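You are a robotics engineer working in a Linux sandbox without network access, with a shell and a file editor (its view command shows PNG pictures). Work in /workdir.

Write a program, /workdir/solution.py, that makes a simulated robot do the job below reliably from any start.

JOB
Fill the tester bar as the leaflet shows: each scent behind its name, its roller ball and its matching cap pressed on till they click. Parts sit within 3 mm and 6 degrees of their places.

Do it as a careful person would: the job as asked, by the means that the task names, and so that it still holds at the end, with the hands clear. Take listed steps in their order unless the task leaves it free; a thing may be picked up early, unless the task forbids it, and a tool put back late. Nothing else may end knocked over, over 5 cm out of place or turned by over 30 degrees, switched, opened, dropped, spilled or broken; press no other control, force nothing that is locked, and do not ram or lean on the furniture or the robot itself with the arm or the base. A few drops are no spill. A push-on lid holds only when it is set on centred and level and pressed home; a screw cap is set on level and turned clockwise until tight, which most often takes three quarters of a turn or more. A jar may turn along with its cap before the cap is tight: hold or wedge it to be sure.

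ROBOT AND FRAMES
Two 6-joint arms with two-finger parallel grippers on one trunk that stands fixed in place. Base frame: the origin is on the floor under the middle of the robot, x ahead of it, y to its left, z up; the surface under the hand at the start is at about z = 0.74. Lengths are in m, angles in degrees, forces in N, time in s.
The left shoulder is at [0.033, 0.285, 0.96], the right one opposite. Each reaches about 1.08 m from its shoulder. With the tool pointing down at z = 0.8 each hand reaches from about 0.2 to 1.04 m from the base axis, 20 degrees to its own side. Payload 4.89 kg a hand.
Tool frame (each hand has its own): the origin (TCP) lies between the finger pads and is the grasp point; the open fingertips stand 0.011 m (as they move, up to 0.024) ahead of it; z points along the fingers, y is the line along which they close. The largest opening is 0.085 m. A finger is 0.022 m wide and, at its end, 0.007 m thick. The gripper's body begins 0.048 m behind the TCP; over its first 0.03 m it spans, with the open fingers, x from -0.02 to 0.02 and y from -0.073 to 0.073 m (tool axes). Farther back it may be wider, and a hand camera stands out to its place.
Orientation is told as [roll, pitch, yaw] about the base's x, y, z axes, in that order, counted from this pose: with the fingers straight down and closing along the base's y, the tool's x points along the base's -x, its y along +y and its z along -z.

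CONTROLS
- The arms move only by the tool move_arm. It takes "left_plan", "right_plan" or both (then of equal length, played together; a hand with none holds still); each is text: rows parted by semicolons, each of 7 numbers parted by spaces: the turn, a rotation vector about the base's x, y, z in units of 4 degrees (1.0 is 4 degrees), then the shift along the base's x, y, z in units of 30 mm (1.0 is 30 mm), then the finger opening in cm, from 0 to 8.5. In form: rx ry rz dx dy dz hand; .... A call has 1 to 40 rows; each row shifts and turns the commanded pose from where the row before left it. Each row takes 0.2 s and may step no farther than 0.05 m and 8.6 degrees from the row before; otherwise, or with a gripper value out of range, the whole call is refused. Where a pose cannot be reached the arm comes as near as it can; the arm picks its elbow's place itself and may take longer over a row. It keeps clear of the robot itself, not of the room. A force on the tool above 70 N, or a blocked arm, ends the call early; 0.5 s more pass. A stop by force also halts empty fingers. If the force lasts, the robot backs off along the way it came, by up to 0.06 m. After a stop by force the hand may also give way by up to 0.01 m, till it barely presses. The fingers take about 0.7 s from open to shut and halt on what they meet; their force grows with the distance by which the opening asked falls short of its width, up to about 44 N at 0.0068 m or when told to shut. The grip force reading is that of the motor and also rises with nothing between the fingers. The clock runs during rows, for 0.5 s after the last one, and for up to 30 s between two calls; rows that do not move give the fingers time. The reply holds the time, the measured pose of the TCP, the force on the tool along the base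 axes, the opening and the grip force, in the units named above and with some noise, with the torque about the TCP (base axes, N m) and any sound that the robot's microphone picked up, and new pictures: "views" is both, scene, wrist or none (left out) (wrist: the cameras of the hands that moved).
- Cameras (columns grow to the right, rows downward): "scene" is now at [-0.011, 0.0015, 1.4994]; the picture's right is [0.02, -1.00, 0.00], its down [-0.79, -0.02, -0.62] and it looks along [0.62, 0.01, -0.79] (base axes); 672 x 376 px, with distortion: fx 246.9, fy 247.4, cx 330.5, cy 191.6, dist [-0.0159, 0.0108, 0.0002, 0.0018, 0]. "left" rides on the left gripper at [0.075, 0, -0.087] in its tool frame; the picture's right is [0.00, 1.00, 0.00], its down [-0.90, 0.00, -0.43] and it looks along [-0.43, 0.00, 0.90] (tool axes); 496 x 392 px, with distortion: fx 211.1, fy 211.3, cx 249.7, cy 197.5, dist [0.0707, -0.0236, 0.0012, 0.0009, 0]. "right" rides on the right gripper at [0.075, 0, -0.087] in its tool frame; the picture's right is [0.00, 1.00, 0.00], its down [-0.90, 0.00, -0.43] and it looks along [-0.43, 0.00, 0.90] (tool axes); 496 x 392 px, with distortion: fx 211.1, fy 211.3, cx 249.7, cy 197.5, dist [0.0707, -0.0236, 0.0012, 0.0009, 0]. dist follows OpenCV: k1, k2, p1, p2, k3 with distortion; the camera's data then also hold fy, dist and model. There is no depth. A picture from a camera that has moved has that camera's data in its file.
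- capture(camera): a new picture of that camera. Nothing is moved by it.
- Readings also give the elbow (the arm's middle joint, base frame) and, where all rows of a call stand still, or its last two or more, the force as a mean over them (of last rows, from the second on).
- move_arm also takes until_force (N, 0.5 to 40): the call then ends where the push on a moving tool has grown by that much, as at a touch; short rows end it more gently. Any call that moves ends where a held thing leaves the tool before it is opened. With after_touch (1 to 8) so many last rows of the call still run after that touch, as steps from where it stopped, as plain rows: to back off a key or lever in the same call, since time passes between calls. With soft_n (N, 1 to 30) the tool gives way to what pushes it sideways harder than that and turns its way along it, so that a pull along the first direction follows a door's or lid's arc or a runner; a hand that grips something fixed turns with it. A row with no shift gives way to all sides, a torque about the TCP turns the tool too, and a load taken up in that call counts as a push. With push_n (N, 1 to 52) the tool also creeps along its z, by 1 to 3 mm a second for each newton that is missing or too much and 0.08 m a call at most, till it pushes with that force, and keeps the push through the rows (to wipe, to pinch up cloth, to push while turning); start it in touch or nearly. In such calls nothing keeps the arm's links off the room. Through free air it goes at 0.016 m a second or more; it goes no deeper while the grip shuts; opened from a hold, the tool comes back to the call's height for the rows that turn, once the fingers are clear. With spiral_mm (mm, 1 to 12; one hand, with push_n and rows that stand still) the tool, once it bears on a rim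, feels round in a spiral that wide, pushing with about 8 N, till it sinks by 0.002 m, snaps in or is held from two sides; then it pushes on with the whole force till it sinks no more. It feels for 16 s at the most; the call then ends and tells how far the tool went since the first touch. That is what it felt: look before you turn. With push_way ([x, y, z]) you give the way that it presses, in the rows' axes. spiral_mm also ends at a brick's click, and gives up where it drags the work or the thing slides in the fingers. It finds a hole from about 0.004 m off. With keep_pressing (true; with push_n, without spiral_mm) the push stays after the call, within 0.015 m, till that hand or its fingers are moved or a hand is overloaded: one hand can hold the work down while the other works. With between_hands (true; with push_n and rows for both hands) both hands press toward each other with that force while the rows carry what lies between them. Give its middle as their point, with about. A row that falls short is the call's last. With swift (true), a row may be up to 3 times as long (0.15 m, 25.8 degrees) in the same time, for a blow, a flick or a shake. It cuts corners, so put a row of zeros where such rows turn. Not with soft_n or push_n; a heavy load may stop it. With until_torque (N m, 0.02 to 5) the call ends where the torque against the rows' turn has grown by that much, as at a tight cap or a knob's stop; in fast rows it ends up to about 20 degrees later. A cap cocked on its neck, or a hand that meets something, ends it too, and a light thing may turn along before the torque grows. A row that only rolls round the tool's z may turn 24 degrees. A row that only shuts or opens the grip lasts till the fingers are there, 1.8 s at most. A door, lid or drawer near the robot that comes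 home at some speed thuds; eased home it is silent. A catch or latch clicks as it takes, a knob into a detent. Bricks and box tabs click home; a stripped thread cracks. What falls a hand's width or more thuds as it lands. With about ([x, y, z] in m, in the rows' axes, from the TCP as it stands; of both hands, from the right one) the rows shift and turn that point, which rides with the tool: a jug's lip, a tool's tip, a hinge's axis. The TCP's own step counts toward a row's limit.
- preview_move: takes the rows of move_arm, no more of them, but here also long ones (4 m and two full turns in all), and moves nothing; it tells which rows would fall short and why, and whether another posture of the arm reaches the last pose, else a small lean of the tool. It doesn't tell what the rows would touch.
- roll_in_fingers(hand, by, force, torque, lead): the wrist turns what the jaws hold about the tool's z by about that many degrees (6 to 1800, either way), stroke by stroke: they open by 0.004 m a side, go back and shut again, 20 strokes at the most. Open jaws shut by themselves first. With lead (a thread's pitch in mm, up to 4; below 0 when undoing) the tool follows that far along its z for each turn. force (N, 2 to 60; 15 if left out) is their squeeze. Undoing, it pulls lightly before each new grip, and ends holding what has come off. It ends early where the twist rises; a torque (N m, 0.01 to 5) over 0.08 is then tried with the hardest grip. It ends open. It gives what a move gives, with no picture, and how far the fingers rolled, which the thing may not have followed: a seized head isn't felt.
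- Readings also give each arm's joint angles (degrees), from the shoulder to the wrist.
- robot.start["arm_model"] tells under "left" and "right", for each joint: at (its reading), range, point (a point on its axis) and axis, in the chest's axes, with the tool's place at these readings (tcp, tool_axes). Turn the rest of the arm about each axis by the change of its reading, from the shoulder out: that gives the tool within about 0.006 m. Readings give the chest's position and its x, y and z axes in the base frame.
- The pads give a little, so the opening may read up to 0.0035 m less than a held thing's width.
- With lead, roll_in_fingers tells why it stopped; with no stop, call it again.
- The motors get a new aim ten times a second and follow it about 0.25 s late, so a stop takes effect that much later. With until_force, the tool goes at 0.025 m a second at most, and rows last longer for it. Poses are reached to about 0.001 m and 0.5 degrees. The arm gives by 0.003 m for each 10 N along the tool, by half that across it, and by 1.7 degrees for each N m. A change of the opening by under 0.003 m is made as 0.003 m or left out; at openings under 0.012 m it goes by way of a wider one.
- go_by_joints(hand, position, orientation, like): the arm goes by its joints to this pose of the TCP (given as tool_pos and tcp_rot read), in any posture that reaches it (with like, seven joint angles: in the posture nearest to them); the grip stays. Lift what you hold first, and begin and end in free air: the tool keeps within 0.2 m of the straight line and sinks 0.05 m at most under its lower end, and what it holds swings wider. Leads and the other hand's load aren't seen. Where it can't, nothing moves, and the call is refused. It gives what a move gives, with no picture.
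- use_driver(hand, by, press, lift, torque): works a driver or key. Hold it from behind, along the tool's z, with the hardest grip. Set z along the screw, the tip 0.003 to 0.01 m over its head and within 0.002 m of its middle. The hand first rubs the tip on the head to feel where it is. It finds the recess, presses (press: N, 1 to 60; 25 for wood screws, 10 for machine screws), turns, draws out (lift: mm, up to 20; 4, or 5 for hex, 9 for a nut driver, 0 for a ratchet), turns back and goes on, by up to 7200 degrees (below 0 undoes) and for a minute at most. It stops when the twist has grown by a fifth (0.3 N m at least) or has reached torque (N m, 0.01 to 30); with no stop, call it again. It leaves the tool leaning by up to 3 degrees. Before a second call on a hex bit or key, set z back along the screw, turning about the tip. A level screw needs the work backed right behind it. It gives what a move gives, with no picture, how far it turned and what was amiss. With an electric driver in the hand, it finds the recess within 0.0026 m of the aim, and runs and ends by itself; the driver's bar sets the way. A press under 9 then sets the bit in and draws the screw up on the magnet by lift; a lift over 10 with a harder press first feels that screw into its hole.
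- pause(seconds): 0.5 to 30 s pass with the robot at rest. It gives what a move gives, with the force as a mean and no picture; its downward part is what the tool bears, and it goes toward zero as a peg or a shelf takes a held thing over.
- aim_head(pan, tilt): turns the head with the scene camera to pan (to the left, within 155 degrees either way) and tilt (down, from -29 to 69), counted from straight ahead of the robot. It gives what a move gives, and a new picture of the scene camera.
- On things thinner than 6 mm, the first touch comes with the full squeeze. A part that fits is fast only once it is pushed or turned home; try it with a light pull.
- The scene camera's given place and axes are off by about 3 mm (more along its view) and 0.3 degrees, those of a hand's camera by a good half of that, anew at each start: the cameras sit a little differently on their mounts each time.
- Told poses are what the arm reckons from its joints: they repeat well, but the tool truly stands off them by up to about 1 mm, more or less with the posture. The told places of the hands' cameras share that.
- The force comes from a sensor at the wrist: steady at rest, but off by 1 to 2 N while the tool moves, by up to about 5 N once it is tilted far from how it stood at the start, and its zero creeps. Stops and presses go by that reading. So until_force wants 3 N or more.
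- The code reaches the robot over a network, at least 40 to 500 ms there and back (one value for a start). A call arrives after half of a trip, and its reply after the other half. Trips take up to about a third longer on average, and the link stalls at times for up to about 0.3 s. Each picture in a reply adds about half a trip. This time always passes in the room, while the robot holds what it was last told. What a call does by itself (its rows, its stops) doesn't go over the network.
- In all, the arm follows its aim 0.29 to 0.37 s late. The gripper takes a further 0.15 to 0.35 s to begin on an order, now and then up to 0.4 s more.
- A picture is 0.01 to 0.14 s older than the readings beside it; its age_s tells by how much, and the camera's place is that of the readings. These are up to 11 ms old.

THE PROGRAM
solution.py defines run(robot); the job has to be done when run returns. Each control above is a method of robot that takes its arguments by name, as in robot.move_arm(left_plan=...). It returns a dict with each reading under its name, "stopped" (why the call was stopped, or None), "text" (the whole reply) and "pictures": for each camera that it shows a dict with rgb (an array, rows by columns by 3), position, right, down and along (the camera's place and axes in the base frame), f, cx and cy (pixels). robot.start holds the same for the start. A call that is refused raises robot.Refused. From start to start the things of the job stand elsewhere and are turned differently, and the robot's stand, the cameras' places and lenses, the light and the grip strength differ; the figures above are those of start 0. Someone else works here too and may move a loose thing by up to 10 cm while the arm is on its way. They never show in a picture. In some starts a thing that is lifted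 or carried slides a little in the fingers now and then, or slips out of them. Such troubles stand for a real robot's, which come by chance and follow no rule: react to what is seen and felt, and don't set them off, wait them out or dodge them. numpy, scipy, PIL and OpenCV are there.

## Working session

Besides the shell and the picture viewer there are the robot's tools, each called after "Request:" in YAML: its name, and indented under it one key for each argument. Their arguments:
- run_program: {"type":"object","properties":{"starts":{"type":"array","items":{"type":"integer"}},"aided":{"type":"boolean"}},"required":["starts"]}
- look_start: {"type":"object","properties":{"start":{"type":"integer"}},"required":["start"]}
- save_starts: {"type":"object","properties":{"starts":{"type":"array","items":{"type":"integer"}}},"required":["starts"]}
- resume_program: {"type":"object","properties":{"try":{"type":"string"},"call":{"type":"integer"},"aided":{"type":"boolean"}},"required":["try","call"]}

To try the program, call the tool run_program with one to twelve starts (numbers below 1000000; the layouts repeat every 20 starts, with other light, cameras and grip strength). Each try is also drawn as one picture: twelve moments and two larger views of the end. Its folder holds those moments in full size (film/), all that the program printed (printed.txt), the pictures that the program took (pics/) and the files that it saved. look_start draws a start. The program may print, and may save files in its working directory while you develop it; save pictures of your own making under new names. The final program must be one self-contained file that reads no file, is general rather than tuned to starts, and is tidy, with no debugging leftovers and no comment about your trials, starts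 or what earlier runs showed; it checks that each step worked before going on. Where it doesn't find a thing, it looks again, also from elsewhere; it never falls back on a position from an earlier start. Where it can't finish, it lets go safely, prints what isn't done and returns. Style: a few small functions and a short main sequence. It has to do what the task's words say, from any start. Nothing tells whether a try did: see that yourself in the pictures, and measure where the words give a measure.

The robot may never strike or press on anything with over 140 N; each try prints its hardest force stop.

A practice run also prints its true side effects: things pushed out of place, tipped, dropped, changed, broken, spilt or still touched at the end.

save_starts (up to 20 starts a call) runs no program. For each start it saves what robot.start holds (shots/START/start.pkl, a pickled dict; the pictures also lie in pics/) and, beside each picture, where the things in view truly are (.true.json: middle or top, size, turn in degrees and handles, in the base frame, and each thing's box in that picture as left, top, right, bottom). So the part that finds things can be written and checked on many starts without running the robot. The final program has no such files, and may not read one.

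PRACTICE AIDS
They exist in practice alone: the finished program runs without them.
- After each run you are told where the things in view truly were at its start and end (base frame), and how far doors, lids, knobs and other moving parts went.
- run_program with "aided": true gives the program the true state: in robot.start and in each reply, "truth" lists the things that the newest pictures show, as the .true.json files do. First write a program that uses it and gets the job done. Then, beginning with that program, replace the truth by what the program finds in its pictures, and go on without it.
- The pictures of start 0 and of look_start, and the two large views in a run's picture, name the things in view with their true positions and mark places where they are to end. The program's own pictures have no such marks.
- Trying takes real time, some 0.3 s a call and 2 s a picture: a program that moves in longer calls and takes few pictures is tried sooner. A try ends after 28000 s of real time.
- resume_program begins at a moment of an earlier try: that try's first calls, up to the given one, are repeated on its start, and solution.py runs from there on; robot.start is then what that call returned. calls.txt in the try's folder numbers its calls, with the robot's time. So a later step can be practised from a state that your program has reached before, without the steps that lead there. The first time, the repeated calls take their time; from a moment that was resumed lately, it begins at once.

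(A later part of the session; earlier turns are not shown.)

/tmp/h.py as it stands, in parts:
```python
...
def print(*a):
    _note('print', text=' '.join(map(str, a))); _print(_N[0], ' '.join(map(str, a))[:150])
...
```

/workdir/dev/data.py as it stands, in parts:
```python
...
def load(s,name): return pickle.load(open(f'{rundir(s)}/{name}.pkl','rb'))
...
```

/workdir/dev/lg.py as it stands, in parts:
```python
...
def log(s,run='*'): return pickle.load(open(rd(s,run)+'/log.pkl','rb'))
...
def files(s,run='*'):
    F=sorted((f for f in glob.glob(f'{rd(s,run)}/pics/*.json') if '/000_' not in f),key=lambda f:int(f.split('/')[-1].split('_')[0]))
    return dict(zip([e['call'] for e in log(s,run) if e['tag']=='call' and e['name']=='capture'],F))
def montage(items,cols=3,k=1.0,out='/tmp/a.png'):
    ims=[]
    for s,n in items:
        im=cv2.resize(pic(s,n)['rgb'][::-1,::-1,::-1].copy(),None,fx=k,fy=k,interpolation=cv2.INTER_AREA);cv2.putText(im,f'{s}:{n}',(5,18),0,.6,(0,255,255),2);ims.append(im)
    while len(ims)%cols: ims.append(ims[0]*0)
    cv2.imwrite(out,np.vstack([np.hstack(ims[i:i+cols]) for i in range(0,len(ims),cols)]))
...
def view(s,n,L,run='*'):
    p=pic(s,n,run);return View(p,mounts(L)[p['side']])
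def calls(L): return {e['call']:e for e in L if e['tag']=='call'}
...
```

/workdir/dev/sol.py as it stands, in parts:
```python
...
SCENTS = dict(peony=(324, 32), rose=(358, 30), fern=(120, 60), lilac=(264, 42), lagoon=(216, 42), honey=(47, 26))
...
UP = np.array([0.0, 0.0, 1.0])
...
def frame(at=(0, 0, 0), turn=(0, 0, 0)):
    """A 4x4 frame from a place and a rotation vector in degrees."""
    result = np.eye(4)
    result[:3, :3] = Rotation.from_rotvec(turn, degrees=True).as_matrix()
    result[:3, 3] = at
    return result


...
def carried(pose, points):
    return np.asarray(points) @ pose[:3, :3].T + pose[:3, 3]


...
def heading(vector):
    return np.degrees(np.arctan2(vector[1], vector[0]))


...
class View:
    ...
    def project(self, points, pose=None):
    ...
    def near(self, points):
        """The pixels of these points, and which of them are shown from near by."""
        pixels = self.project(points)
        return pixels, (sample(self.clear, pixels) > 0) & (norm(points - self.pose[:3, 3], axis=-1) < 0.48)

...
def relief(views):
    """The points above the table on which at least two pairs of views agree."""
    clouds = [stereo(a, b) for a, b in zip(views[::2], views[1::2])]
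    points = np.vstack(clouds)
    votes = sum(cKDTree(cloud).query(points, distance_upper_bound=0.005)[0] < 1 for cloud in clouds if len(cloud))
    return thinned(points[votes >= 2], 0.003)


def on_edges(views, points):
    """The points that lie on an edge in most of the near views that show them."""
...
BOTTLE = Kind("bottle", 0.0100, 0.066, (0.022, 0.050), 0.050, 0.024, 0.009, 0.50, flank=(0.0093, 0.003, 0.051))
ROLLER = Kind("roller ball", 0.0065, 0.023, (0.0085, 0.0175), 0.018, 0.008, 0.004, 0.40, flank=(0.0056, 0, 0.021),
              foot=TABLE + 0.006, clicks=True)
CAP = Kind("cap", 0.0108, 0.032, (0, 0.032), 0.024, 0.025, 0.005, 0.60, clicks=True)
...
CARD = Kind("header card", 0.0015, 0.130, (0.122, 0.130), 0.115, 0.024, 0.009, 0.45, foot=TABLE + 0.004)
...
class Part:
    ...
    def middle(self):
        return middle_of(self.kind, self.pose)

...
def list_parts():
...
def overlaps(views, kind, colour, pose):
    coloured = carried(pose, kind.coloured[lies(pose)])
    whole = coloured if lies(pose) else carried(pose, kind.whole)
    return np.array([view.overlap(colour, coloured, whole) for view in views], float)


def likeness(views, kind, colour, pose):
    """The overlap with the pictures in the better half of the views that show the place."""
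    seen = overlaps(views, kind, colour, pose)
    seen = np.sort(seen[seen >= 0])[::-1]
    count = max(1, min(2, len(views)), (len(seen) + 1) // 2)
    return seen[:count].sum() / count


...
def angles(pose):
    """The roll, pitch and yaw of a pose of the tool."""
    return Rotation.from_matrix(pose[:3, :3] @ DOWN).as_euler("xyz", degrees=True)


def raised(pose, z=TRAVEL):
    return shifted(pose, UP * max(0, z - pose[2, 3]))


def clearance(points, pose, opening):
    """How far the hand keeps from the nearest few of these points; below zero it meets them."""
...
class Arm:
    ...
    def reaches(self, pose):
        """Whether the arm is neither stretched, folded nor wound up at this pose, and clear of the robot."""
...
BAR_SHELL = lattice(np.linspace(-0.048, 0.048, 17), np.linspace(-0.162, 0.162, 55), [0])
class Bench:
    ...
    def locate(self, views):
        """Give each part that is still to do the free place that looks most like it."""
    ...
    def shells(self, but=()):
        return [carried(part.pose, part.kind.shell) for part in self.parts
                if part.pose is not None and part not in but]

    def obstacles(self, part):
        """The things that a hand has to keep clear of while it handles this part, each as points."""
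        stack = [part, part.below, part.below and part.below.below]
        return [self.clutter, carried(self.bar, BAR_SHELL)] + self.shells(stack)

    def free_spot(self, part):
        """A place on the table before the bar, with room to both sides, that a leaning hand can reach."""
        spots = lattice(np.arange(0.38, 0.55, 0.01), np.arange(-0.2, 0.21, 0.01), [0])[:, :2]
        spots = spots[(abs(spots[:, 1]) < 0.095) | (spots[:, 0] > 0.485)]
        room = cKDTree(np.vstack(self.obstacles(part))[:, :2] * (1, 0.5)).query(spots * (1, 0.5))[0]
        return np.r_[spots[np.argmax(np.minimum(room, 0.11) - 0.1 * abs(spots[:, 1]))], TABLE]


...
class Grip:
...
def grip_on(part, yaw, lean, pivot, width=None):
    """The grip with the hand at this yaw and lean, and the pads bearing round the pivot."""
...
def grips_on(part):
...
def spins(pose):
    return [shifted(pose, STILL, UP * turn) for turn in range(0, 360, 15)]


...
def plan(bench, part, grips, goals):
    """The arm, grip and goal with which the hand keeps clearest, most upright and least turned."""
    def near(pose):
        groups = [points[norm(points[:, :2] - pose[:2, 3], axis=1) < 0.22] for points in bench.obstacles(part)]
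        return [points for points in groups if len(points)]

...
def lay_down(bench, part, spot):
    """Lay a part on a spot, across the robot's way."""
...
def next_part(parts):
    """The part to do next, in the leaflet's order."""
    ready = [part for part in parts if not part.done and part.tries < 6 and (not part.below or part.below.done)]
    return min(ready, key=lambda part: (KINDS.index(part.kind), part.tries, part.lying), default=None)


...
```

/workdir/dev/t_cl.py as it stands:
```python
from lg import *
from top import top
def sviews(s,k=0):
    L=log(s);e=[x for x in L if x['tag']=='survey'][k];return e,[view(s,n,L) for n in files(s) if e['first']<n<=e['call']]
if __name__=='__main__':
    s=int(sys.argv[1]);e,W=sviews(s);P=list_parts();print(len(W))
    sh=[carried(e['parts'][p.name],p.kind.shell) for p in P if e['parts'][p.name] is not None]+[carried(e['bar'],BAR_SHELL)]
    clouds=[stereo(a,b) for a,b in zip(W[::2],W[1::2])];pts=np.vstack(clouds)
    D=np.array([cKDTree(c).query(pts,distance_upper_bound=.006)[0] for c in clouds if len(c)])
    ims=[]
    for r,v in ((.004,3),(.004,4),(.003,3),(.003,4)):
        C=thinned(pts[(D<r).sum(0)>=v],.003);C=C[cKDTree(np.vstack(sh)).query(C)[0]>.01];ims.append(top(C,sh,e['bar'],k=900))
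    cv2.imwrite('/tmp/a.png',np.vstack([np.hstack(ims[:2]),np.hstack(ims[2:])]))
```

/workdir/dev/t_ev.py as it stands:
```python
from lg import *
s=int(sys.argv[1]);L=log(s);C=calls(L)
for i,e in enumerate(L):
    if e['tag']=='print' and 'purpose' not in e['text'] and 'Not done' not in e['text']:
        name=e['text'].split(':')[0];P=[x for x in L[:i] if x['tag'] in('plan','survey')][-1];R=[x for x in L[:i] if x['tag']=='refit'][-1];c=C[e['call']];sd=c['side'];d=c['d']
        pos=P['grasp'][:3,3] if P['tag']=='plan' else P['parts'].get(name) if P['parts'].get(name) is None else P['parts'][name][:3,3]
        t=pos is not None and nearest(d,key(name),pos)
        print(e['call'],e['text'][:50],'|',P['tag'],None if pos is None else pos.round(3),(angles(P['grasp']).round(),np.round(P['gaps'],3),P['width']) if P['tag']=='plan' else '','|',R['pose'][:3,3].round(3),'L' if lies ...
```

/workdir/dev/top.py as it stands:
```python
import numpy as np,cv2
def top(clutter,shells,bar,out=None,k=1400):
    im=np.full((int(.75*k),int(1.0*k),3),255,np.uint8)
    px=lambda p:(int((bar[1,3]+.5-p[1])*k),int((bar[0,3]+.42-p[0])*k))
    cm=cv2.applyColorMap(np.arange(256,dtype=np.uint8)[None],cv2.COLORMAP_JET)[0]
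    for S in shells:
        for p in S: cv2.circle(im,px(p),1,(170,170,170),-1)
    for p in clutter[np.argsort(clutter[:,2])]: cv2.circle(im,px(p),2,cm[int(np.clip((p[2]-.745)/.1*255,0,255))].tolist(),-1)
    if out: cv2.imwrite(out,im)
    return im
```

View /tmp/a.png

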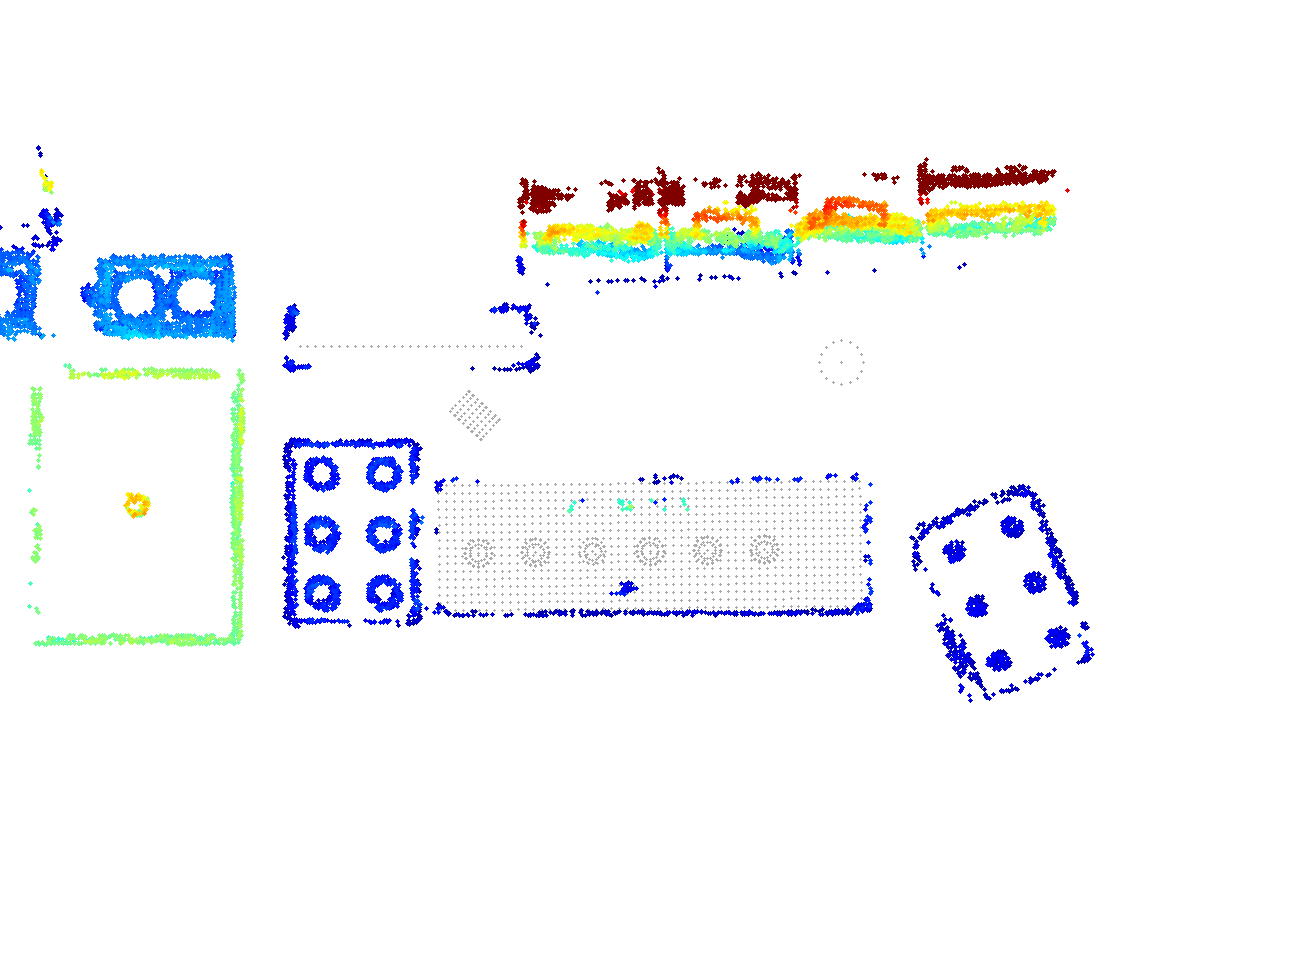

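```bash
cd /workdir/dev; cat > t_gap.py <<'EOF'
from lg import *
import os
for r in sorted(glob.glob('/workdir/runs/01[1345]_start*')+glob.glob('/workdir/runs/009_start*'),key=lambda r:int(r.split('start')[-1])%20):
    if not os.path.exists(r+'/log.pkl'): continue
    L=pickle.load(open(r+'/log.pkl','rb'));C=calls(L);o=[]
    for i,e in enumerate(L):
        if e['tag']=='plan' and 'gaps' in e and min(e['gaps'])<.004:
            o.append(f"{e['part']}@{e['call']} {e['grasp'][:2,3].round(2)} {angles(e['grasp'])[1:].round()} {np.round(np.array(e['gaps'])*1000)}")
    print(int(r.split('start')[-1])%20,r[-11:],' | '.join(o))
EOF
python3 t_gap.py | cut -c1-330; python3 t_ev.py 95 | cut -c1-300;  python3 t_ev.py 83 | cut -c1-300; python3 t_ev.py 80 | cut -c1-300
```

```text
0 015_start80 fern cap@873 [0.64 0.14] [  0. -39.] [ 2. 28.] | lilac cap@971 [0.44 0.04] [ 50. -90.] [ 0. 24.]
0 009_start40 rose cap@458 [0.65 0.03] [  0. -15.] [ 3. 25.] | honey cap@516 [ 0.64 -0.06] [ 24. -75.] [-1. 21.] | peony cap@539 [ 0.71 -0.04] [ 0. 72.] [ -6. 140.] | fern cap@662 [0.65 0.14] [ 0. 51.] [ 0. 66.] | peony cap@813 [0.76 0.4 ] [ 0. -1.] [-9. 98.] | peony cap@895 [0.76 0.4 ] [0. 3.] [-10. 102.] | peony cap@972 [0.76 
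1 009_start41 rose cap@430 [ 0.65 -0.05] [  0. -30.] [ 1. 25.] | fern cap@465 [0.65 0.09] [  24. -120.] [ 4. 21.] | peony cap@672 [ 0.64 -0.15] [30. 53.] [-3. 90.]
2 009_start42 honey roller ball@391 [ 0.62 -0.43] [-24.   0.] [ 4. 25.] | rose cap@446 [ 0.71 -0.15] [ 0. 75.] [-3. 21.] | lilac cap@481 [ 0.71 -0.32] [ 0. 75.] [ 1. 25.] | lagoon cap@513 [ 0.7  -0.19] [ 24. 165.] [ 1. 23.] | fern cap@582 [ 0.7  -0.01] [  30. -141.] [-6. 74.] | blotter cup@766 [ 0.75 -0.23] [-24.  90.] [-2.  5.]
3 015_start83 
3 009_start43 rose roller ball@319 [ 0.58 -0.3 ] [  0. -75.] [ 3. 25.] | lilac roller ball@382 [ 0.67 -0.29] [ 24. -45.] [ 2. 25.] | rose cap@502 [0.72 0.01] [  24. -135.] [-1. 21.] | lagoon cap@585 [ 0.67 -0.01] [0. 0.] [ 2. 25.] | fern cap@648 [0.68 0.1 ] [ 0. 86.] [ -6. 112.] | blotter cup@912 [ 0.57 -0.4 ] [24. 60.] [-2. 19.
4 009_start44 rose cap@463 [ 0.7 -0. ] [  0. -45.] [ 1. 21.] | lagoon cap@487 [ 0.71 -0.05] [-12.  30.] [ 2. 24.] | honey cap@518 [0.68 0.05] [12. 30.] [-1. 20.] | fern cap@543 [0.69 0.12] [ 0. 89.] [-4. 92.] | lilac cap@626 [ 0.76 -0.16] [ 15. -51.] [ 4. 79.] | blotter cup@710 [ 0.78 -0.09] [24. 60.] [-2. 25.]
5 009_start45 fern bottle@398 [0.6  0.34] [-12.  75.] [ 2. 16.] | peony roller ball@424 [ 0.74 -0.24] [ 0. 15.] [  3. 115.] | rose cap@705 [0.69 0.06] [15. 56.] [ -1. 104.] | lilac cap@780 [ 0.78 -0.08] [30. 59.] [ -1. 110.] | lagoon cap@880 [ 0.71 -0.01] [   0. -167.] [-3. 98.] | header card@996 [0.76 0.21] [-24.  88.] [  1. 19
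6 014_start86 
7 014_start87 blotter cup@1266 [ 0.71 -0.24] [-15. -83.] [  4. 111.]
8 015_start88 peony bottle@431 [0.79 0.04] [  0. -15.] [  1. 136.]
8 011_start48 honey roller ball@485 [0.77 0.04] [  0. -15.] [ 0. 25.] | honey roller ball@746 [0.72 0.14] [  24. -165.] [-0. 25.] | fern cap@927 [0.7  0.13] [  15. -134.] [-10. 117.]
9 011_start49 fern cap@554 [0.72 0.26] [-30.  76.] [  0. 119.]
10 011_start50 
10 013_start70 lilac roller ball@496 [ 0.63 -0.34] [  0. -75.] [ 4. 48.] | fern roller ball@753 [0.78 0.51] [-15.  89.] [-1. 80.] | fern roller ball@1088 [0.87 0.48] [  0. -71.] [ -3. 135.] | fern roller ball@1265 [0.82 0.37] [ 15. -91.] [-11.  26.] | peony roller ball@1339 [0.81 0.49] [-15.  -1.] [-10.  39.] | fern roller ball@
11 013_start71 fern roller ball@755 [0.8  0.28] [0. 0.] [-3. 25.]
11 014_start91 
12 011_start52 
12 015_start92 
13 011_start53 
14 013_start74 honey roller ball@764 [ 0.78 -0.04] [ 0. -7.] [-12.  89.] | honey roller ball@844 [0.75 0.54] [ 0. -2.] [-10.  78.] | honey roller ball@924 [0.78 0.48] [30.  1.] [-7. 86.] | blotter cup@1336 [ 0.6  -0.32] [ 30. -51.] [-1. 56.]
14 011_start54 
15 015_start95 
15 013_start75 
15 014_start75 honey bottle@279 [0.59 0.11] [-30.  23.] [ -0. 107.] | honey bottle@362 [0.59 0.11] [-30.  23.] [  1. 107.] | honey bottle@446 [0.59 0.11] [-30.  24.] [  1. 105.] | honey bottle@530 [0.59 0.11] [-30.  23.] [ -2. 106.]
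15 011_start55 
16 013_start76 honey roller ball@1096 [0.82 0.53] [15.  2.] [ -7. 101.] | honey roller ball@1181 [0.82 0.54] [  0. -65.] [ -7. 126.] | honey roller ball@1261 [0.78 0.54] [ 0. -1.] [-10. 103.] | honey roller ball@1352 [0.8  0.49] [  0. -89.] [ -6. 127.] | honey roller ball@1433 [0.82 0.54] [15.  1.] [-10. 102.] | blotter cup@1729
16 014_start96 fern cap@765 [0.75 0.12] [-15.  31.] [  3. 102.]
17 011_start57 
18 014_start98 honey bottle@500 [ 0.82 -0.06] [ 0. 46.] [-3. 97.] | honey roller ball@874 [ 0.68 -0.36] [24.  0.] [-2. 25.] | fern cap@1772 [0.7  0.02] [  30. -150.] [ 1. 30.] | lilac cap@2582 [0.8  0.42] [-15.  -9.] [ -4. 100.]
18 013_start78 peony bottle@269 [ 0.93 -0.07] [  30. -102.] [-36.  97.] | peony bottle@352 [ 0.92 -0.06] [  30. -104.] [-28.  99.] | rose roller ball@1144 [0.88 0.46] [  0. -46.] [ 3. 72.] | rose roller ball@1307 [0.78 0.38] [ 0. 89.] [-4. 76.] | lilac cap@1788 [0.81 0.26] [0. 4.] [-7. 85.] | lilac cap@1874 [0.8  0.41] [ 0. 80.]
19 014_start79 lagoon roller ball@916 [ 0.66 -0.27] [15. 58.] [  3. 131.]
19 015_start99 
324 honey bottle: it did not go in | plan [0.56  0.097 0.806] (array([0., 0., 0.]), array([0.058, 0.022]), 0.02) | [0.56  0.098 0.741] S 2 | tcp [0.6483, -0.1571, 0.8337] | true ([0.648, -0.155, 0.792], 3)
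652 lagoon roller ball: no hand can get at it | plan [ 0.589 -0.356  0.779] (array([ 0.,  0., -4.]), array([0.035, 0.09 ]), 0.023) | [ 0.379 -0.01   0.747] L 2 | tcp None | true ([0.597, -0.353, 0.757], 0)
771 honey roller ball: stopped in row 5 (left hand): t | plan [0.38  0.    0.773] (array([  0.,   0., -90.]), array([0.087, 0.048]), 0.013) | [ 0.381 -0.012  0.747] L 2 | tcp [0.4865, -0.0617, 0.9547] | true ([0.502, -0.027, 0.747], 89)
1032 lagoon cap: it is not where it was | plan [ 0.759 -0.104  0.78 ] (array([0., 0., 0.]), array([0.03 , 0.025]), 0.0216) | [ 0.758 -0.103  0.741] S 2 | tcp None | true ([0.647, -0.022, 0.822], 0)
1466 The tester bar is filled. | plan [0.816 0.112 0.874] (array([  0.,   0., -86.]), array([0.081, 0.136]), 0.003) | [ 0.687 -0.046  0.751] S 3 | tcp [0.4504, 0.5006, 1.0494] | true None
527 peony cap: the fingers did not get it | plan [ 0.712 -0.099  0.78 ] (array([0., 0., 0.]), array([0.024, 0.025]), 0.0216) | [ 0.712 -0.099  0.741] S 2 | tcp [0.7116, -0.0991, 0.7794] | true ([0.784, -0.145, 0.756], 0)
1069 The tester bar is filled. | plan [0.764 0.2   0.874] (array([ 0.,  0., 88.]), array([0.125, 0.211]), 0.003) | [ 0.633 -0.007  0.75 ] S 3 | tcp [0.4505, 0.4997, 1.0494] | true None
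258 honey bottle: stopped in row 4 (left hand): the he | plan [ 0.425 -0.018  0.805] (array([0., 0., 0.]), array([0.09 , 0.022]), 0.02) | [ 0.424 -0.018  0.739] S 2 | tcp [0.4242, -0.0177, 0.9536] | true ([0.423, 0.05, 0.75], 90)
877 fern cap: it is not where it was | plan [0.642 0.143 0.766] (array([  0.,   0., -39.]), array([0.002, 0.028]), 0.032) | [0.636 0.128 0.751] L 2 | tcp None | true ([0.659, 0.09, 0.751], 90)
1295 The tester bar is filled. | plan [0.712 0.17  0.874] (array([  0.,   0., -86.]), array([0.099, 0.195]), 0.003) | [0.586 0.006 0.75 ] S 3 | tcp [0.45, 0.4993, 1.0498] | true None
```

```bash
cd /workdir/dev; python3 lg.py 95 262 330 "honey tester" | cut -c1-200 | awk 'NR<26 || NR>62'; python3 - <<'EOF'
from lg import *
L=log(88);F=files(88)
a=[n for n in F if n<=103][-1];b=[n for n in F if n<=274][-1]
e=[x for x in L if x['tag']=='refit'][0]
v=view(88,a,L);print(overlaps([v],BOTTLE,SCENTS['peony'],e['pose']),v.project(carried(e['pose'],UP*.03)))
c=[n for n in F if n<=356][-3:]
montage([(88,a),(88,b),(88,c[0])])
EOF
```

```text
262 mov l t478 [0.647, -0.1544, 0.8452] [0.3, 0.0, 74.7] F[-1.0, 0.4, -1.2] w0.0196 | [0.647, -0.154, 0.803] y-95 t0
263 mov l t480 [0.6472, -0.1549, 0.8454] [0.4, -0.2, 74.7] F[-1.7, 2.0, -1.7] w0.0196 | [0.647, -0.154, 0.803] y-95 t0
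264 mov l t483 [0.647, -0.1553, 0.8254] [0.1, 0.0, 74.7] F[-0.2, 0.8, 0.8] w0.0196 uf12 TOUCH | [0.647, -0.154, 0.783] y-95 t1
265 mov l t485 [0.6471, -0.155, 0.8331] [0.1, 0.0, 74.7] F[0.7, 0.6, -0.1] w0.0196 | [0.647, -0.154, 0.791] y-95 t1
266 mov l t486 [0.646, -0.155, 0.8466] [0.0, 0.0, 74.7] F[0.4, 1.0, 0.2] w0.0196 | [0.646, -0.154, 0.804] y-95 t1
267 mov l t487 [0.6456, -0.155, 0.8464] [-0.2, -0.1, 74.7] F[2.5, 0.8, 0.1] w0.0196 | [0.646, -0.154, 0.804] y-95 t1
268 mov l t488 [0.6453, -0.1551, 0.8463] [-0.4, -0.1, 74.7] F[3.5, 0.7, -0.2] w0.0196 | [0.646, -0.154, 0.804] y-95 t1
269 mov l t490 [0.6445, -0.1549, 0.8467] [-0.4, -0.1, 74.7] F[4.5, -0.3, 1.0] w0.0196 | [0.645, -0.154, 0.804] y-95 t1
270 mov l t494 [0.6446, -0.1549, 0.8254] [0.0, 0.0, 74.7] F[1.9, 1.3, 1.7] w0.0196 uf12 TOUCH | [0.645, -0.154, 0.783] y-95 t1
271 mov l t495 [0.6439, -0.1552, 0.8333] [-0.2, -0.1, 74.7] F[2.5, 0.9, -1.3] w0.0196 | [0.644, -0.154, 0.791] y-95 t1
272 mov l t496 [0.6458, -0.1543, 0.8463] [0.5, 0.2, 75.2] F[-0.4, -0.9, -1.7] w0.0196 | [0.646, -0.153, 0.804] y-94 t1
273 mov l t497 [0.6464, -0.1543, 0.8465] [0.6, 0.2, 75.2] F[-1.6, -0.4, -0.8] w0.0196 | [0.646, -0.153, 0.804] y-94 t1
274 mov l t498 [0.6473, -0.1541, 0.8469] [0.8, 0.2, 75.2] F[-3.4, 0.5, 0.2] w0.0196 | [0.647, -0.153, 0.804] y-94 t1
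275 mov l t502 [0.6477, -0.1537, 0.8256] [0.4, 0.1, 75.2] F[-0.3, 0.0, 1.5] w0.0196 uf12 TOUCH | [0.647, -0.153, 0.783] y-94 t2
276 mov l t504 [0.6476, -0.1537, 0.8333] [0.0, -0.1, 75.2] F[0.0, 0.3, -0.7] w0.0196 | [0.647, -0.153, 0.791] y-94 t2
277 mov l t505 [0.6462, -0.1556, 0.8461] [-0.2, -0.1, 74.8] F[1.7, 2.3, -0.5] w0.0196 | [0.646, -0.154, 0.804] y-94 t1
278 mov l t506 [0.6457, -0.1555, 0.8461] [-0.4, 0.0, 74.9] F[3.6, 1.2, -0.7] w0.0196 | [0.646, -0.154, 0.804] y-94 t1
279 mov l t508 [0.6457, -0.1553, 0.8461] [-0.4, 0.0, 74.9] F[3.6, 1.5, -0.7] w0.0196 | [0.646, -0.154, 0.804] y-94 t1
280 mov l t509 [0.6453, -0.1562, 0.8461] [-0.4, 0.0, 74.9] F[3.7, 1.1, -1.4] w0.0196 | [0.646, -0.155, 0.804] y-94 t2
281 mov l t513 [0.6454, -0.1563, 0.8256] [-0.3, 0.1, 74.9] F[1.7, 0.6, 2.2] w0.0196 uf12 TOUCH | [0.646, -0.154, 0.783] y-94 t3
282 mov l t514 [0.6446, -0.1562, 0.8336] [-0.3, 0.1, 74.9] F[2.5, 0.4, -0.9] w0.0196 | [0.645, -0.155, 0.791] y-94 t2
283 mov l t515 [0.646, -0.1546, 0.8461] [0.2, 0.4, 74.8] F[0.8, -1.3, -1.7] w0.0196 | [0.646, -0.153, 0.804] y-94 t1
284 mov l t517 [0.6459, -0.1544, 0.8463] [0.2, 0.2, 74.8] F[0.9, -1.4, -1.5] w0.0196 | [0.646, -0.153, 0.804] y-94 t1
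285 mov l t518 [0.646, -0.1539, 0.8465] [0.2, 0.3, 74.8] F[0.6, -1.6, -0.6] w0.0196 | [0.646, -0.153, 0.804] y-94 t0
286 mov l t522 [0.6458, -0.1542, 0.8254] [0.3, 0.1, 74.8] F[0.9, -0.3, 2.4] w0.0196 uf12 TOUCH | [0.646, -0.153, 0.783] y-94 t1
324 mov l t586 [0.6483, -0.1571, 0.8337] [0.4, 0.0, 74.7] F[-2.3, 0.6, -2.1] w0.0196 | [0.648, -0.155, 0.792] y-94 t3
   * insert {'part': 'honey bottle', 'ok': False, 'goal': [0.6461, -0.1548, 0.75, 0.0, 0.0, 1.0], 'pose': [0.6479, -0.1568, 0.7695, 0.01, -0.0, 1.0]}
   * print {'text': 'honey bottle: it did not go in'}
325 mov l t588 [0.6493, -0.1573, 0.9954] [0.2, -0.1, 74.7] F[0.8, -0.5, -0.5] w0.0196 | [0.649, -0.155, 0.953] y-94 t3
326 mov l t591 [0.5589, 0.0982, 0.9957] [-0.3, 0.3, 0.1] F[-0.5, 0.2, -0.4] w0.0196 | [0.56, 0.098, 0.953] y-169 t2
327 mov l t593 [0.5598, 0.0973, 0.8349] [0.3, 0.0, 0.2] F[0.7, 0.3, 0.8] w0.0196 | [0.561, 0.098, 0.793] y-169 t3
328 mov l t597 [0.5599, 0.0972, 0.8156] [0.3, 0.0, 0.2] F[1.2, 0.4, 1.9] w0.0196 uf5 TOUCH | [0.561, 0.098, 0.773] y-169 t2
329 mov l t598 [0.5599, 0.0972, 0.8157] [0.3, 0.0, 0.2] F[1.1, 0.5, 1.1] w0.0323 | [0.563, 0.099, 0.773] y-169 t0
330 mov l t600 [0.5593, 0.0973, 0.9551] [0.1, 0.2, 0.2] F[0.3, 0.1, -0.2] w0.0323 | [0.563, 0.099, 0.773] y-169 t0
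[0.4667] [248.4686 200.7663]
```

View /tmp/a.png

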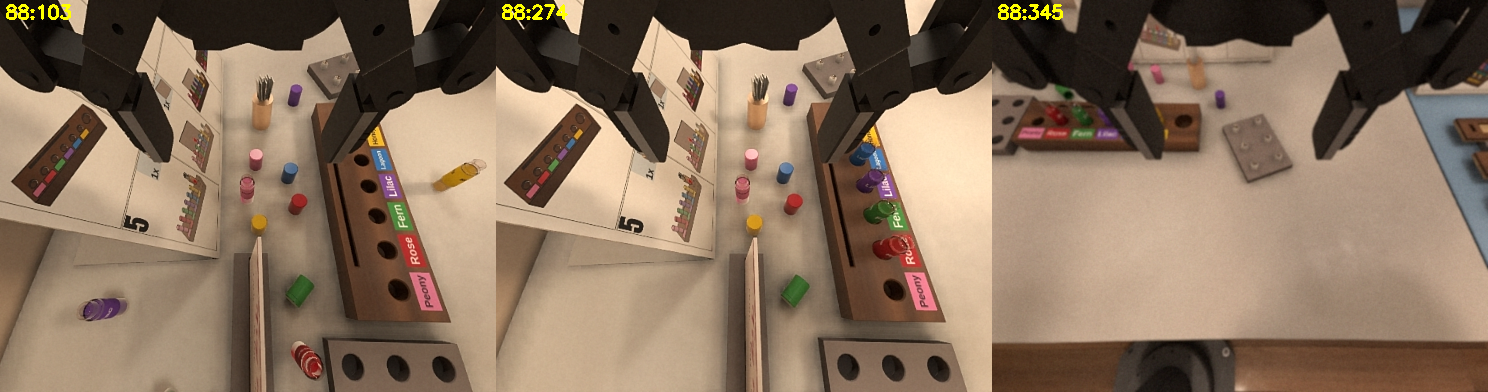

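```bash
cd /workdir/dev; mkdir -p cache; cat > t_cache.py <<'EOF'
from t_cl import *
class B0(Bench):
    def __init__(s): s.parts,s.misses=list_parts(),[]
for s in map(int,sys.argv[1:]):
    e,W=sviews(s);b=B0();b.bar=e['bar'];b.locate(W)
    cloud, known = relief(W), np.vstack([carried(b.bar, BAR_SHELL)] + b.shells())
    b.clutter = on_edges(W, cloud[cKDTree(known).query(cloud)[0] > 0.013])
    pickle.dump((b.bar,b.clutter,{p.name:p.pose for p in b.parts}),open(f'cache/{s}.pkl','wb'))
    lk={}
    for p in b.parts:
        if p.pose is None: print(s,p.name,'NONE')
        elif p.kind is not CARD:
            V=[v for v in W if v.near(p.middle[None])[1].all()] if p.kind is ROLLER else W
            lk.setdefault(p.kind.name,[]).append((round(float(likeness(V,p.kind,p.colour,p.pose)),2),p.name[:4]))
    print(s,{k:min(v) for k,v in lk.items()},flush=True)
EOF
(python3 t_cache.py 80 41 42 83 44 45 86 87 88 49 > /tmp/o1.txt 2>&1 &) ; python3 t_cache.py 70 91 92 53 74 95 96 57 98 99 > /tmp/o2.txt 2>&1; cat /tmp/o1.txt /tmp/o2.txt
```

```text
80 {'bottle': (0.8, 'peon'), 'roller ball': (0.74, 'hone'), 'cap': (0.88, 'fern'), 'blotter cup': (0.82, 'blot')}
41 {'bottle': (0.86, 'fern'), 'roller ball': (0.75, 'hone'), 'cap': (0.84, 'fern'), 'blotter cup': (0.73, 'blot')}
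42 {'bottle': (0.8, 'peon'), 'roller ball': (0.73, 'hone'), 'cap': (0.79, 'peon'), 'blotter cup': (0.8, 'blot')}
83 {'bottle': (0.81, 'peon'), 'roller ball': (0.8, 'lago'), 'cap': (0.83, 'peon'), 'blotter cup': (0.79, 'blot')}
44 {'bottle': (0.82, 'peon'), 'roller ball': (0.8, 'hone'), 'cap': (0.82, 'peon'), 'blotter cup': (0.8, 'blot')}
45 {'bottle': (0.83, 'peon'), 'roller ball': (0.82, 'lila'), 'cap': (0.81, 'fern'), 'blotter cup': (0.84, 'blot')}
86 {'bottle': (0.83, 'peon'), 'roller ball': (0.81, 'hone'), 'cap': (0.85, 'peon'), 'blotter cup': (0.65, 'blot')}
87 {'bottle': (0.82, 'peon'), 'roller ball': (0.77, 'hone'), 'cap': (0.81, 'fern'), 'blotter cup': (0.83, 'blot')}
88 {'bottle': (0.8, 'peon'), 'roller ball': (0.71, 'lila'), 'cap': (0.8, 'peon'), 'blotter cup': (0.79, 'blot')}
49 {'bottle': (0.79, 'peon'), 'roller ball': (0.73, 'hone'), 'cap': (0.8, 'lila'), 'blotter cup': (0.75, 'blot')}
70 {'bottle': (0.81, 'fern'), 'roller ball': (0.71, 'hone'), 'cap': (0.82, 'fern'), 'blotter cup': (0.58, 'blot')}
91 {'bottle': (0.82, 'fern'), 'roller ball': (0.82, 'hone'), 'cap': (0.81, 'peon'), 'blotter cup': (0.69, 'blot')}
92 {'bottle': (0.82, 'fern'), 'roller ball': (0.78, 'hone'), 'cap': (0.84, 'peon'), 'blotter cup': (0.79, 'blot')}
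53 {'bottle': (0.82, 'peon'), 'roller ball': (0.7, 'hone'), 'cap': (0.79, 'fern'), 'blotter cup': (0.8, 'blot')}
74 {'bottle': (0.85, 'fern'), 'roller ball': (0.87, 'hone'), 'cap': (0.85, 'fern'), 'blotter cup': (0.82, 'blot')}
95 {'bottle': (0.84, 'lila'), 'roller ball': (0.71, 'hone'), 'cap': (0.8, 'peon'), 'blotter cup': (0.65, 'blot')}
96 {'bottle': (0.8, 'lila'), 'roller ball': (0.82, 'peon'), 'cap': (0.79, 'peon'), 'blotter cup': (0.83, 'blot')}
57 {'bottle': (0.8, 'peon'), 'roller ball': (0.76, 'hone'), 'cap': (0.81, 'peon'), 'blotter cup': (0.83, 'blot')}
98 {'bottle': (0.8, 'lila'), 'roller ball': (0.77, 'hone'), 'cap': (0.85, 'lila'), 'blotter cup': (0.79, 'blot')}
99 {'bottle': (0.82, 'peon'), 'roller ball': (0.88, 'hone'), 'cap': (0.81, 'fern'), 'blotter cup': (0.82, 'blot')}
```

```bash
cd /workdir/dev; cat > t_sim.py <<'EOF'
from lg import *
import sol,time
class B0(Bench):
    def __init__(s): s.parts,s.misses=list_parts(),[]
class A0(Arm):
    def __init__(s,side): s.side,s.sign=side,1 if side=='left' else -1
def bench(s):
    b=B0();b.bar,b.clutter,P=pickle.load(open(f'cache/{s}.pkl','rb'));b.arms=[A0('left'),A0('right')];b.busy=b.arms[1]
    for p in b.parts: p.pose=P[p.name]
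    return b
out=[]
def doplan(b,p,grips,goals,tag):
    arm,g,goal=plan(b,p,grips,goals);b.busy=arm
    gaps=[min(clearance(q,pose,g.opening) for q in b.obstacles(p)) for pose in (p.pose@g.pose,goal@g.pose)]
    if min(gaps)<.006 or tag=='early': out.append(f"{p.name}:{tag} {angles(p.pose@g.pose)[1:].round()} w{g.width*1000:.0f} {np.round(np.array(gaps)*1000)}")
    p.pose=goal
def sshift(b,p,grips,goals): doplan(b,p,grips,goals,TAG[0])
TAG=['lay'];sol.shift_part=sshift
for s in map(int,sys.argv[1:]):
    b=bench(s);out.clear();t=time.time()
    if hasattr(sol,'make_room'): TAG[0]='early';sol.make_room(b)
    while p:=next_part(b.parts):
        try:
            if p.lying:
                TAG[0]='lay';spot=b.free_spot(p);lay_down(b,p,spot)
                for flip in (0,1):
                    q=p.pose;p.pose=q@frame(2*p.kind.coloured[True].mean(0),(180,0,0)) if flip else q
                    doplan(b,p,[grip_on(p,heading(p.pose[:3,2]),50,p.hold)],spins(frame(spot)),'up')
                    if not flip: p.pose=q
            seat=b.bar@frame(p.seat);doplan(b,p,grips_on(p),[seat] if p.kind is CARD else spins(seat),'fit');p.done=True
        except Setback as x: out.append(f'!!{p.name}: {x}');p.tries+=3
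    print(s%20,s,'%.0fs'%(time.time()-t),' | '.join(out),flush=True)
EOF
(python3 t_sim.py 80 41 42 83 44 45 86 87 88 49 > /tmp/o1.txt 2>&1 &) ; python3 t_sim.py 70 91 92 53 74 95 96 57 98 99 > /tmp/o2.txt 2>&1; sleep 10; cat /tmp/o1.txt /tmp/o2.txt
```

```text
0 80 40s fern cap:lay [  0. -39.] w32 [  2. 102.]
1 41 38s 
2 42 29s fern cap:lay [  30. -141.] w22 [ 2. 96.]
3 83 37s 
4 44 37s 
5 45 39s 
6 86 40s rose cap:up [ 50. -90.] w22 [ 5. 91.] | fern cap:up [ 50. -90.] w22 [ 5. 91.]
7 87 31s 
8 88 30s lagoon roller ball:fit [  0. -75.] w13 [ 5. 25.] | !!fern cap: no hand can get at it | !!fern cap: no hand can get at it
10 70 35s 
11 91 28s 
12 92 38s 
13 53 30s fern cap:fit [-12. -15.] w22 [ 5. 21.]
14 74 40s 
15 95 35s 
16 96 40s 
17 57 35s 
18 98 29s 
19 99 33s 
```

```bash
cd /workdir/dev; cat /tmp/o1.txt | tail -1; cat > t_p88b.py <<'EOF'
import sys; sys.argv=sys.argv[:1]
from t_sim import *
for s,name in ((88,'fern cap'),(80,'fern cap'),(42,'fern cap')):
    b=bench(s)
    for p in b.parts:
        if p.name!=name and p.kind in (BOTTLE,ROLLER,CAP): p.pose=b.bar@frame(p.seat)
    p=[p for p in b.parts if p.name==name][0];al=heading(p.pose[:3,2]);O=b.obstacles(p)
    for turn in (0,180,90,270):
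        o=[]
        for lean in range(-40,41,5):
            g=grip_on(p,al+turn,lean,p.middle,.032 if turn%180 else None);P=p.pose@g.pose
            o.append(f"{min(clearance(q,P,g.opening) for q in O)*1000:4.0f}{' ' if any(a.reaches(P) and a.reaches(raised(P)) for a in b.arms) else 'x'}")
        print(s,turn,''.join(o))
EOF
python3 t_p88b.py; python3 lg.py 48 925 940 cap | cut -c1-200
```

```text
9 49 37s fern cap:lay [-30.  76.] w22 [ -1. 119.]
88 0  -27  -15  -11  -11  -10  -10   -6   -7  -11  -16  -21  -27  -32  -37  -41  -41  -41 
88 180  -40  -41  -41  -41  -40  -39  -37  -32  -27  -20  -14   -7   -2   -1   -8  -10  -11 
88 90  -28  -30  -30  -30  -30  -30  -28  -26  -26  -21  -14   -8   -2    3    1   -1   -2 
88 270   -2   -1    1    3    5    4   -1   -8  -13  -17  -22  -27  -30  -30  -30  -30  -30 
80 0  -21  -21  -21  -21  -19  -13   -6    1   -1   -5  -11  -17  -21  -27  -34  -40  -44 
80 180  -44  -44  -44  -43  -42  -38  -31  -26  -21  -13   -9   -3    4    3   -5  -13  -19 
80 90  -42  -42  -42  -39  -37  -37  -33  -27  -21  -15  -10   -3    3    3    1   -0   -2 
80 270   -2   -0    1    3    5    7    8    4   -2   -6  -11  -18  -24  -29  -36  -42  -42 
42 0  -36  -29  -21  -10   -3   -3    1   -3  -10  -15  -20  -27  -33  -39  -39  -39  -39 
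42 180  -36  -39  -39  -39  -39  -38  -36  -32  -27  -20  -14   -7    0    6    2   -2   -3 
42 90  -27  -27  -27  -27  -27  -27  -25  -23  -21  -16  -12   -6    1    5    9    8    6 
42 270    1    8    9    7    6    3    1   -2   -6  -10  -16  -20  -23  -27  -27  -27  -27 
925 mov r t1547 [0.6007, -0.0428, 0.8779] [0.1, 0.2, 74.9] F[-0.6, -1.3, 0.0] w0.0213 | [0.601, 0.002, 0.822] y-153 t0
926 mov r t1552 [0.601, -0.0426, 0.8453] [0.1, 0.3, 74.9] F[-1.1, -1.3, -0.2] w0.0213 uf12 TOUCH HEARD snap | [0.601, 0.002, 0.822] y-153 t0
   * insert {'part': 'lagoon cap', 'ok': True, 'goal': [0.6008, -0.0429, 0.8056, 0.0, 0.0, 1.0], 'pose': [0.6009, -0.0427, 0.8061, 0.0, 0.0, 1.0]}
927 mov r t1554 [0.6011, -0.0427, 0.8456] [0.1, 0.2, 74.9] F[-1.0, -1.0, 0.3] w0.0343 | [0.601, 0.002, 0.822] y-153 t0
   * fit_in {'part': 'lagoon cap'}
   * plan {'part': 'fern cap', 'side': 'left', 'grasp': [0.7021, 0.1328, 0.7672, 0.0, 15.0, -134.0], 'release': [0.38, 0.0954, 0.7679, 0.0, 15.0, -90.0], 'width': 0.0216, 'gaps': [-0.0095, 0.1171]}
928 mov r t1556 [0.6007, -0.0429, 0.9552] [0.1, 0.2, 74.9] F[-0.5, -1.1, -0.4] w0.0343 | [0.601, 0.002, 0.822] y-153 t0
929 mov r t1560 [0.4497, -0.5005, 1.0504] [0.4, -0.2, 0.1] F[-0.1, -0.9, 0.3] w0.0343 | [0.601, 0.002, 0.822] y-153 t0
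930 mov l t1565 [0.703, 0.1343, 0.9543] [0.3, 15.1, -133.4] F[-0.8, 1.3, -0.1] w0.0848 | [0.601, 0.134, 0.822] y-145 t0
931 mov l t1567 [0.7015, 0.1321, 0.9554] [0.3, 15.2, -133.9] F[0.1, 0.7, -1.0] w0.0848 | [0.601, 0.134, 0.822] y-145 t0
932 cap l
   * refit {'ok': np.True_, 'part': 'fern cap', 'pose': [0.693, 0.1252, 0.7501, 0.68, 0.73, 0.0], 'n': 1}
933 mov l t1569 [0.7006, 0.1341, 0.9542] [-0.1, 14.8, -133.5] F[-0.6, 0.4, -0.6] w0.0343 | [0.601, 0.134, 0.822] y-145 t0
934 mov l t1571 [0.7015, 0.1332, 0.8228] [-0.1, 14.9, -133.1] F[0.5, 0.8, -0.6] w0.0343 | [0.706, 0.136, 0.751] y-133 t90
935 cap l
   * refit {'ok': np.True_, 'part': 'fern cap', 'pose': [0.6937, 0.1246, 0.7501, 0.68, 0.73, 0.0], 'n': 2}
936 mov l t1573 [0.7017, 0.1333, 0.8121] [0.0, 15.0, -132.9] F[0.7, 1.0, 0.2] w0.0343 | [0.706, 0.136, 0.751] y-133 t90
937 mov l t1577 [0.7017, 0.1332, 0.7676] [0.0, 15.0, -132.9] F[0.8, 1.4, -0.1] w0.0343 uf8 | [0.706, 0.136, 0.751] y-133 t90
938 mov l t1578 [0.7017, 0.1332, 0.7677] [0.0, 15.0, -132.9] F[0.9, 0.9, 0.3] w0.0216 | [0.705, 0.137, 0.751] y135 t90
   * pick {'part': 'fern cap', 'held': [-0.0159, -0.0, 0.0139, 0.97, 0.0, 0.26]}
939 mov l t1582 [0.7019, 0.1319, 0.9941] [-0.1, 15.0, -132.9] F[-0.6, 0.7, -0.3] w0.0216 | [0.705, 0.136, 0.977] y135 t90
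940 mov l t1584 [0.3796, 0.0958, 0.9951] [0.0, 15.2, -90.1] F[0.4, 0.9, -0.3] w0.0216 | [0.38, 0.101, 0.978] y-177 t90
```

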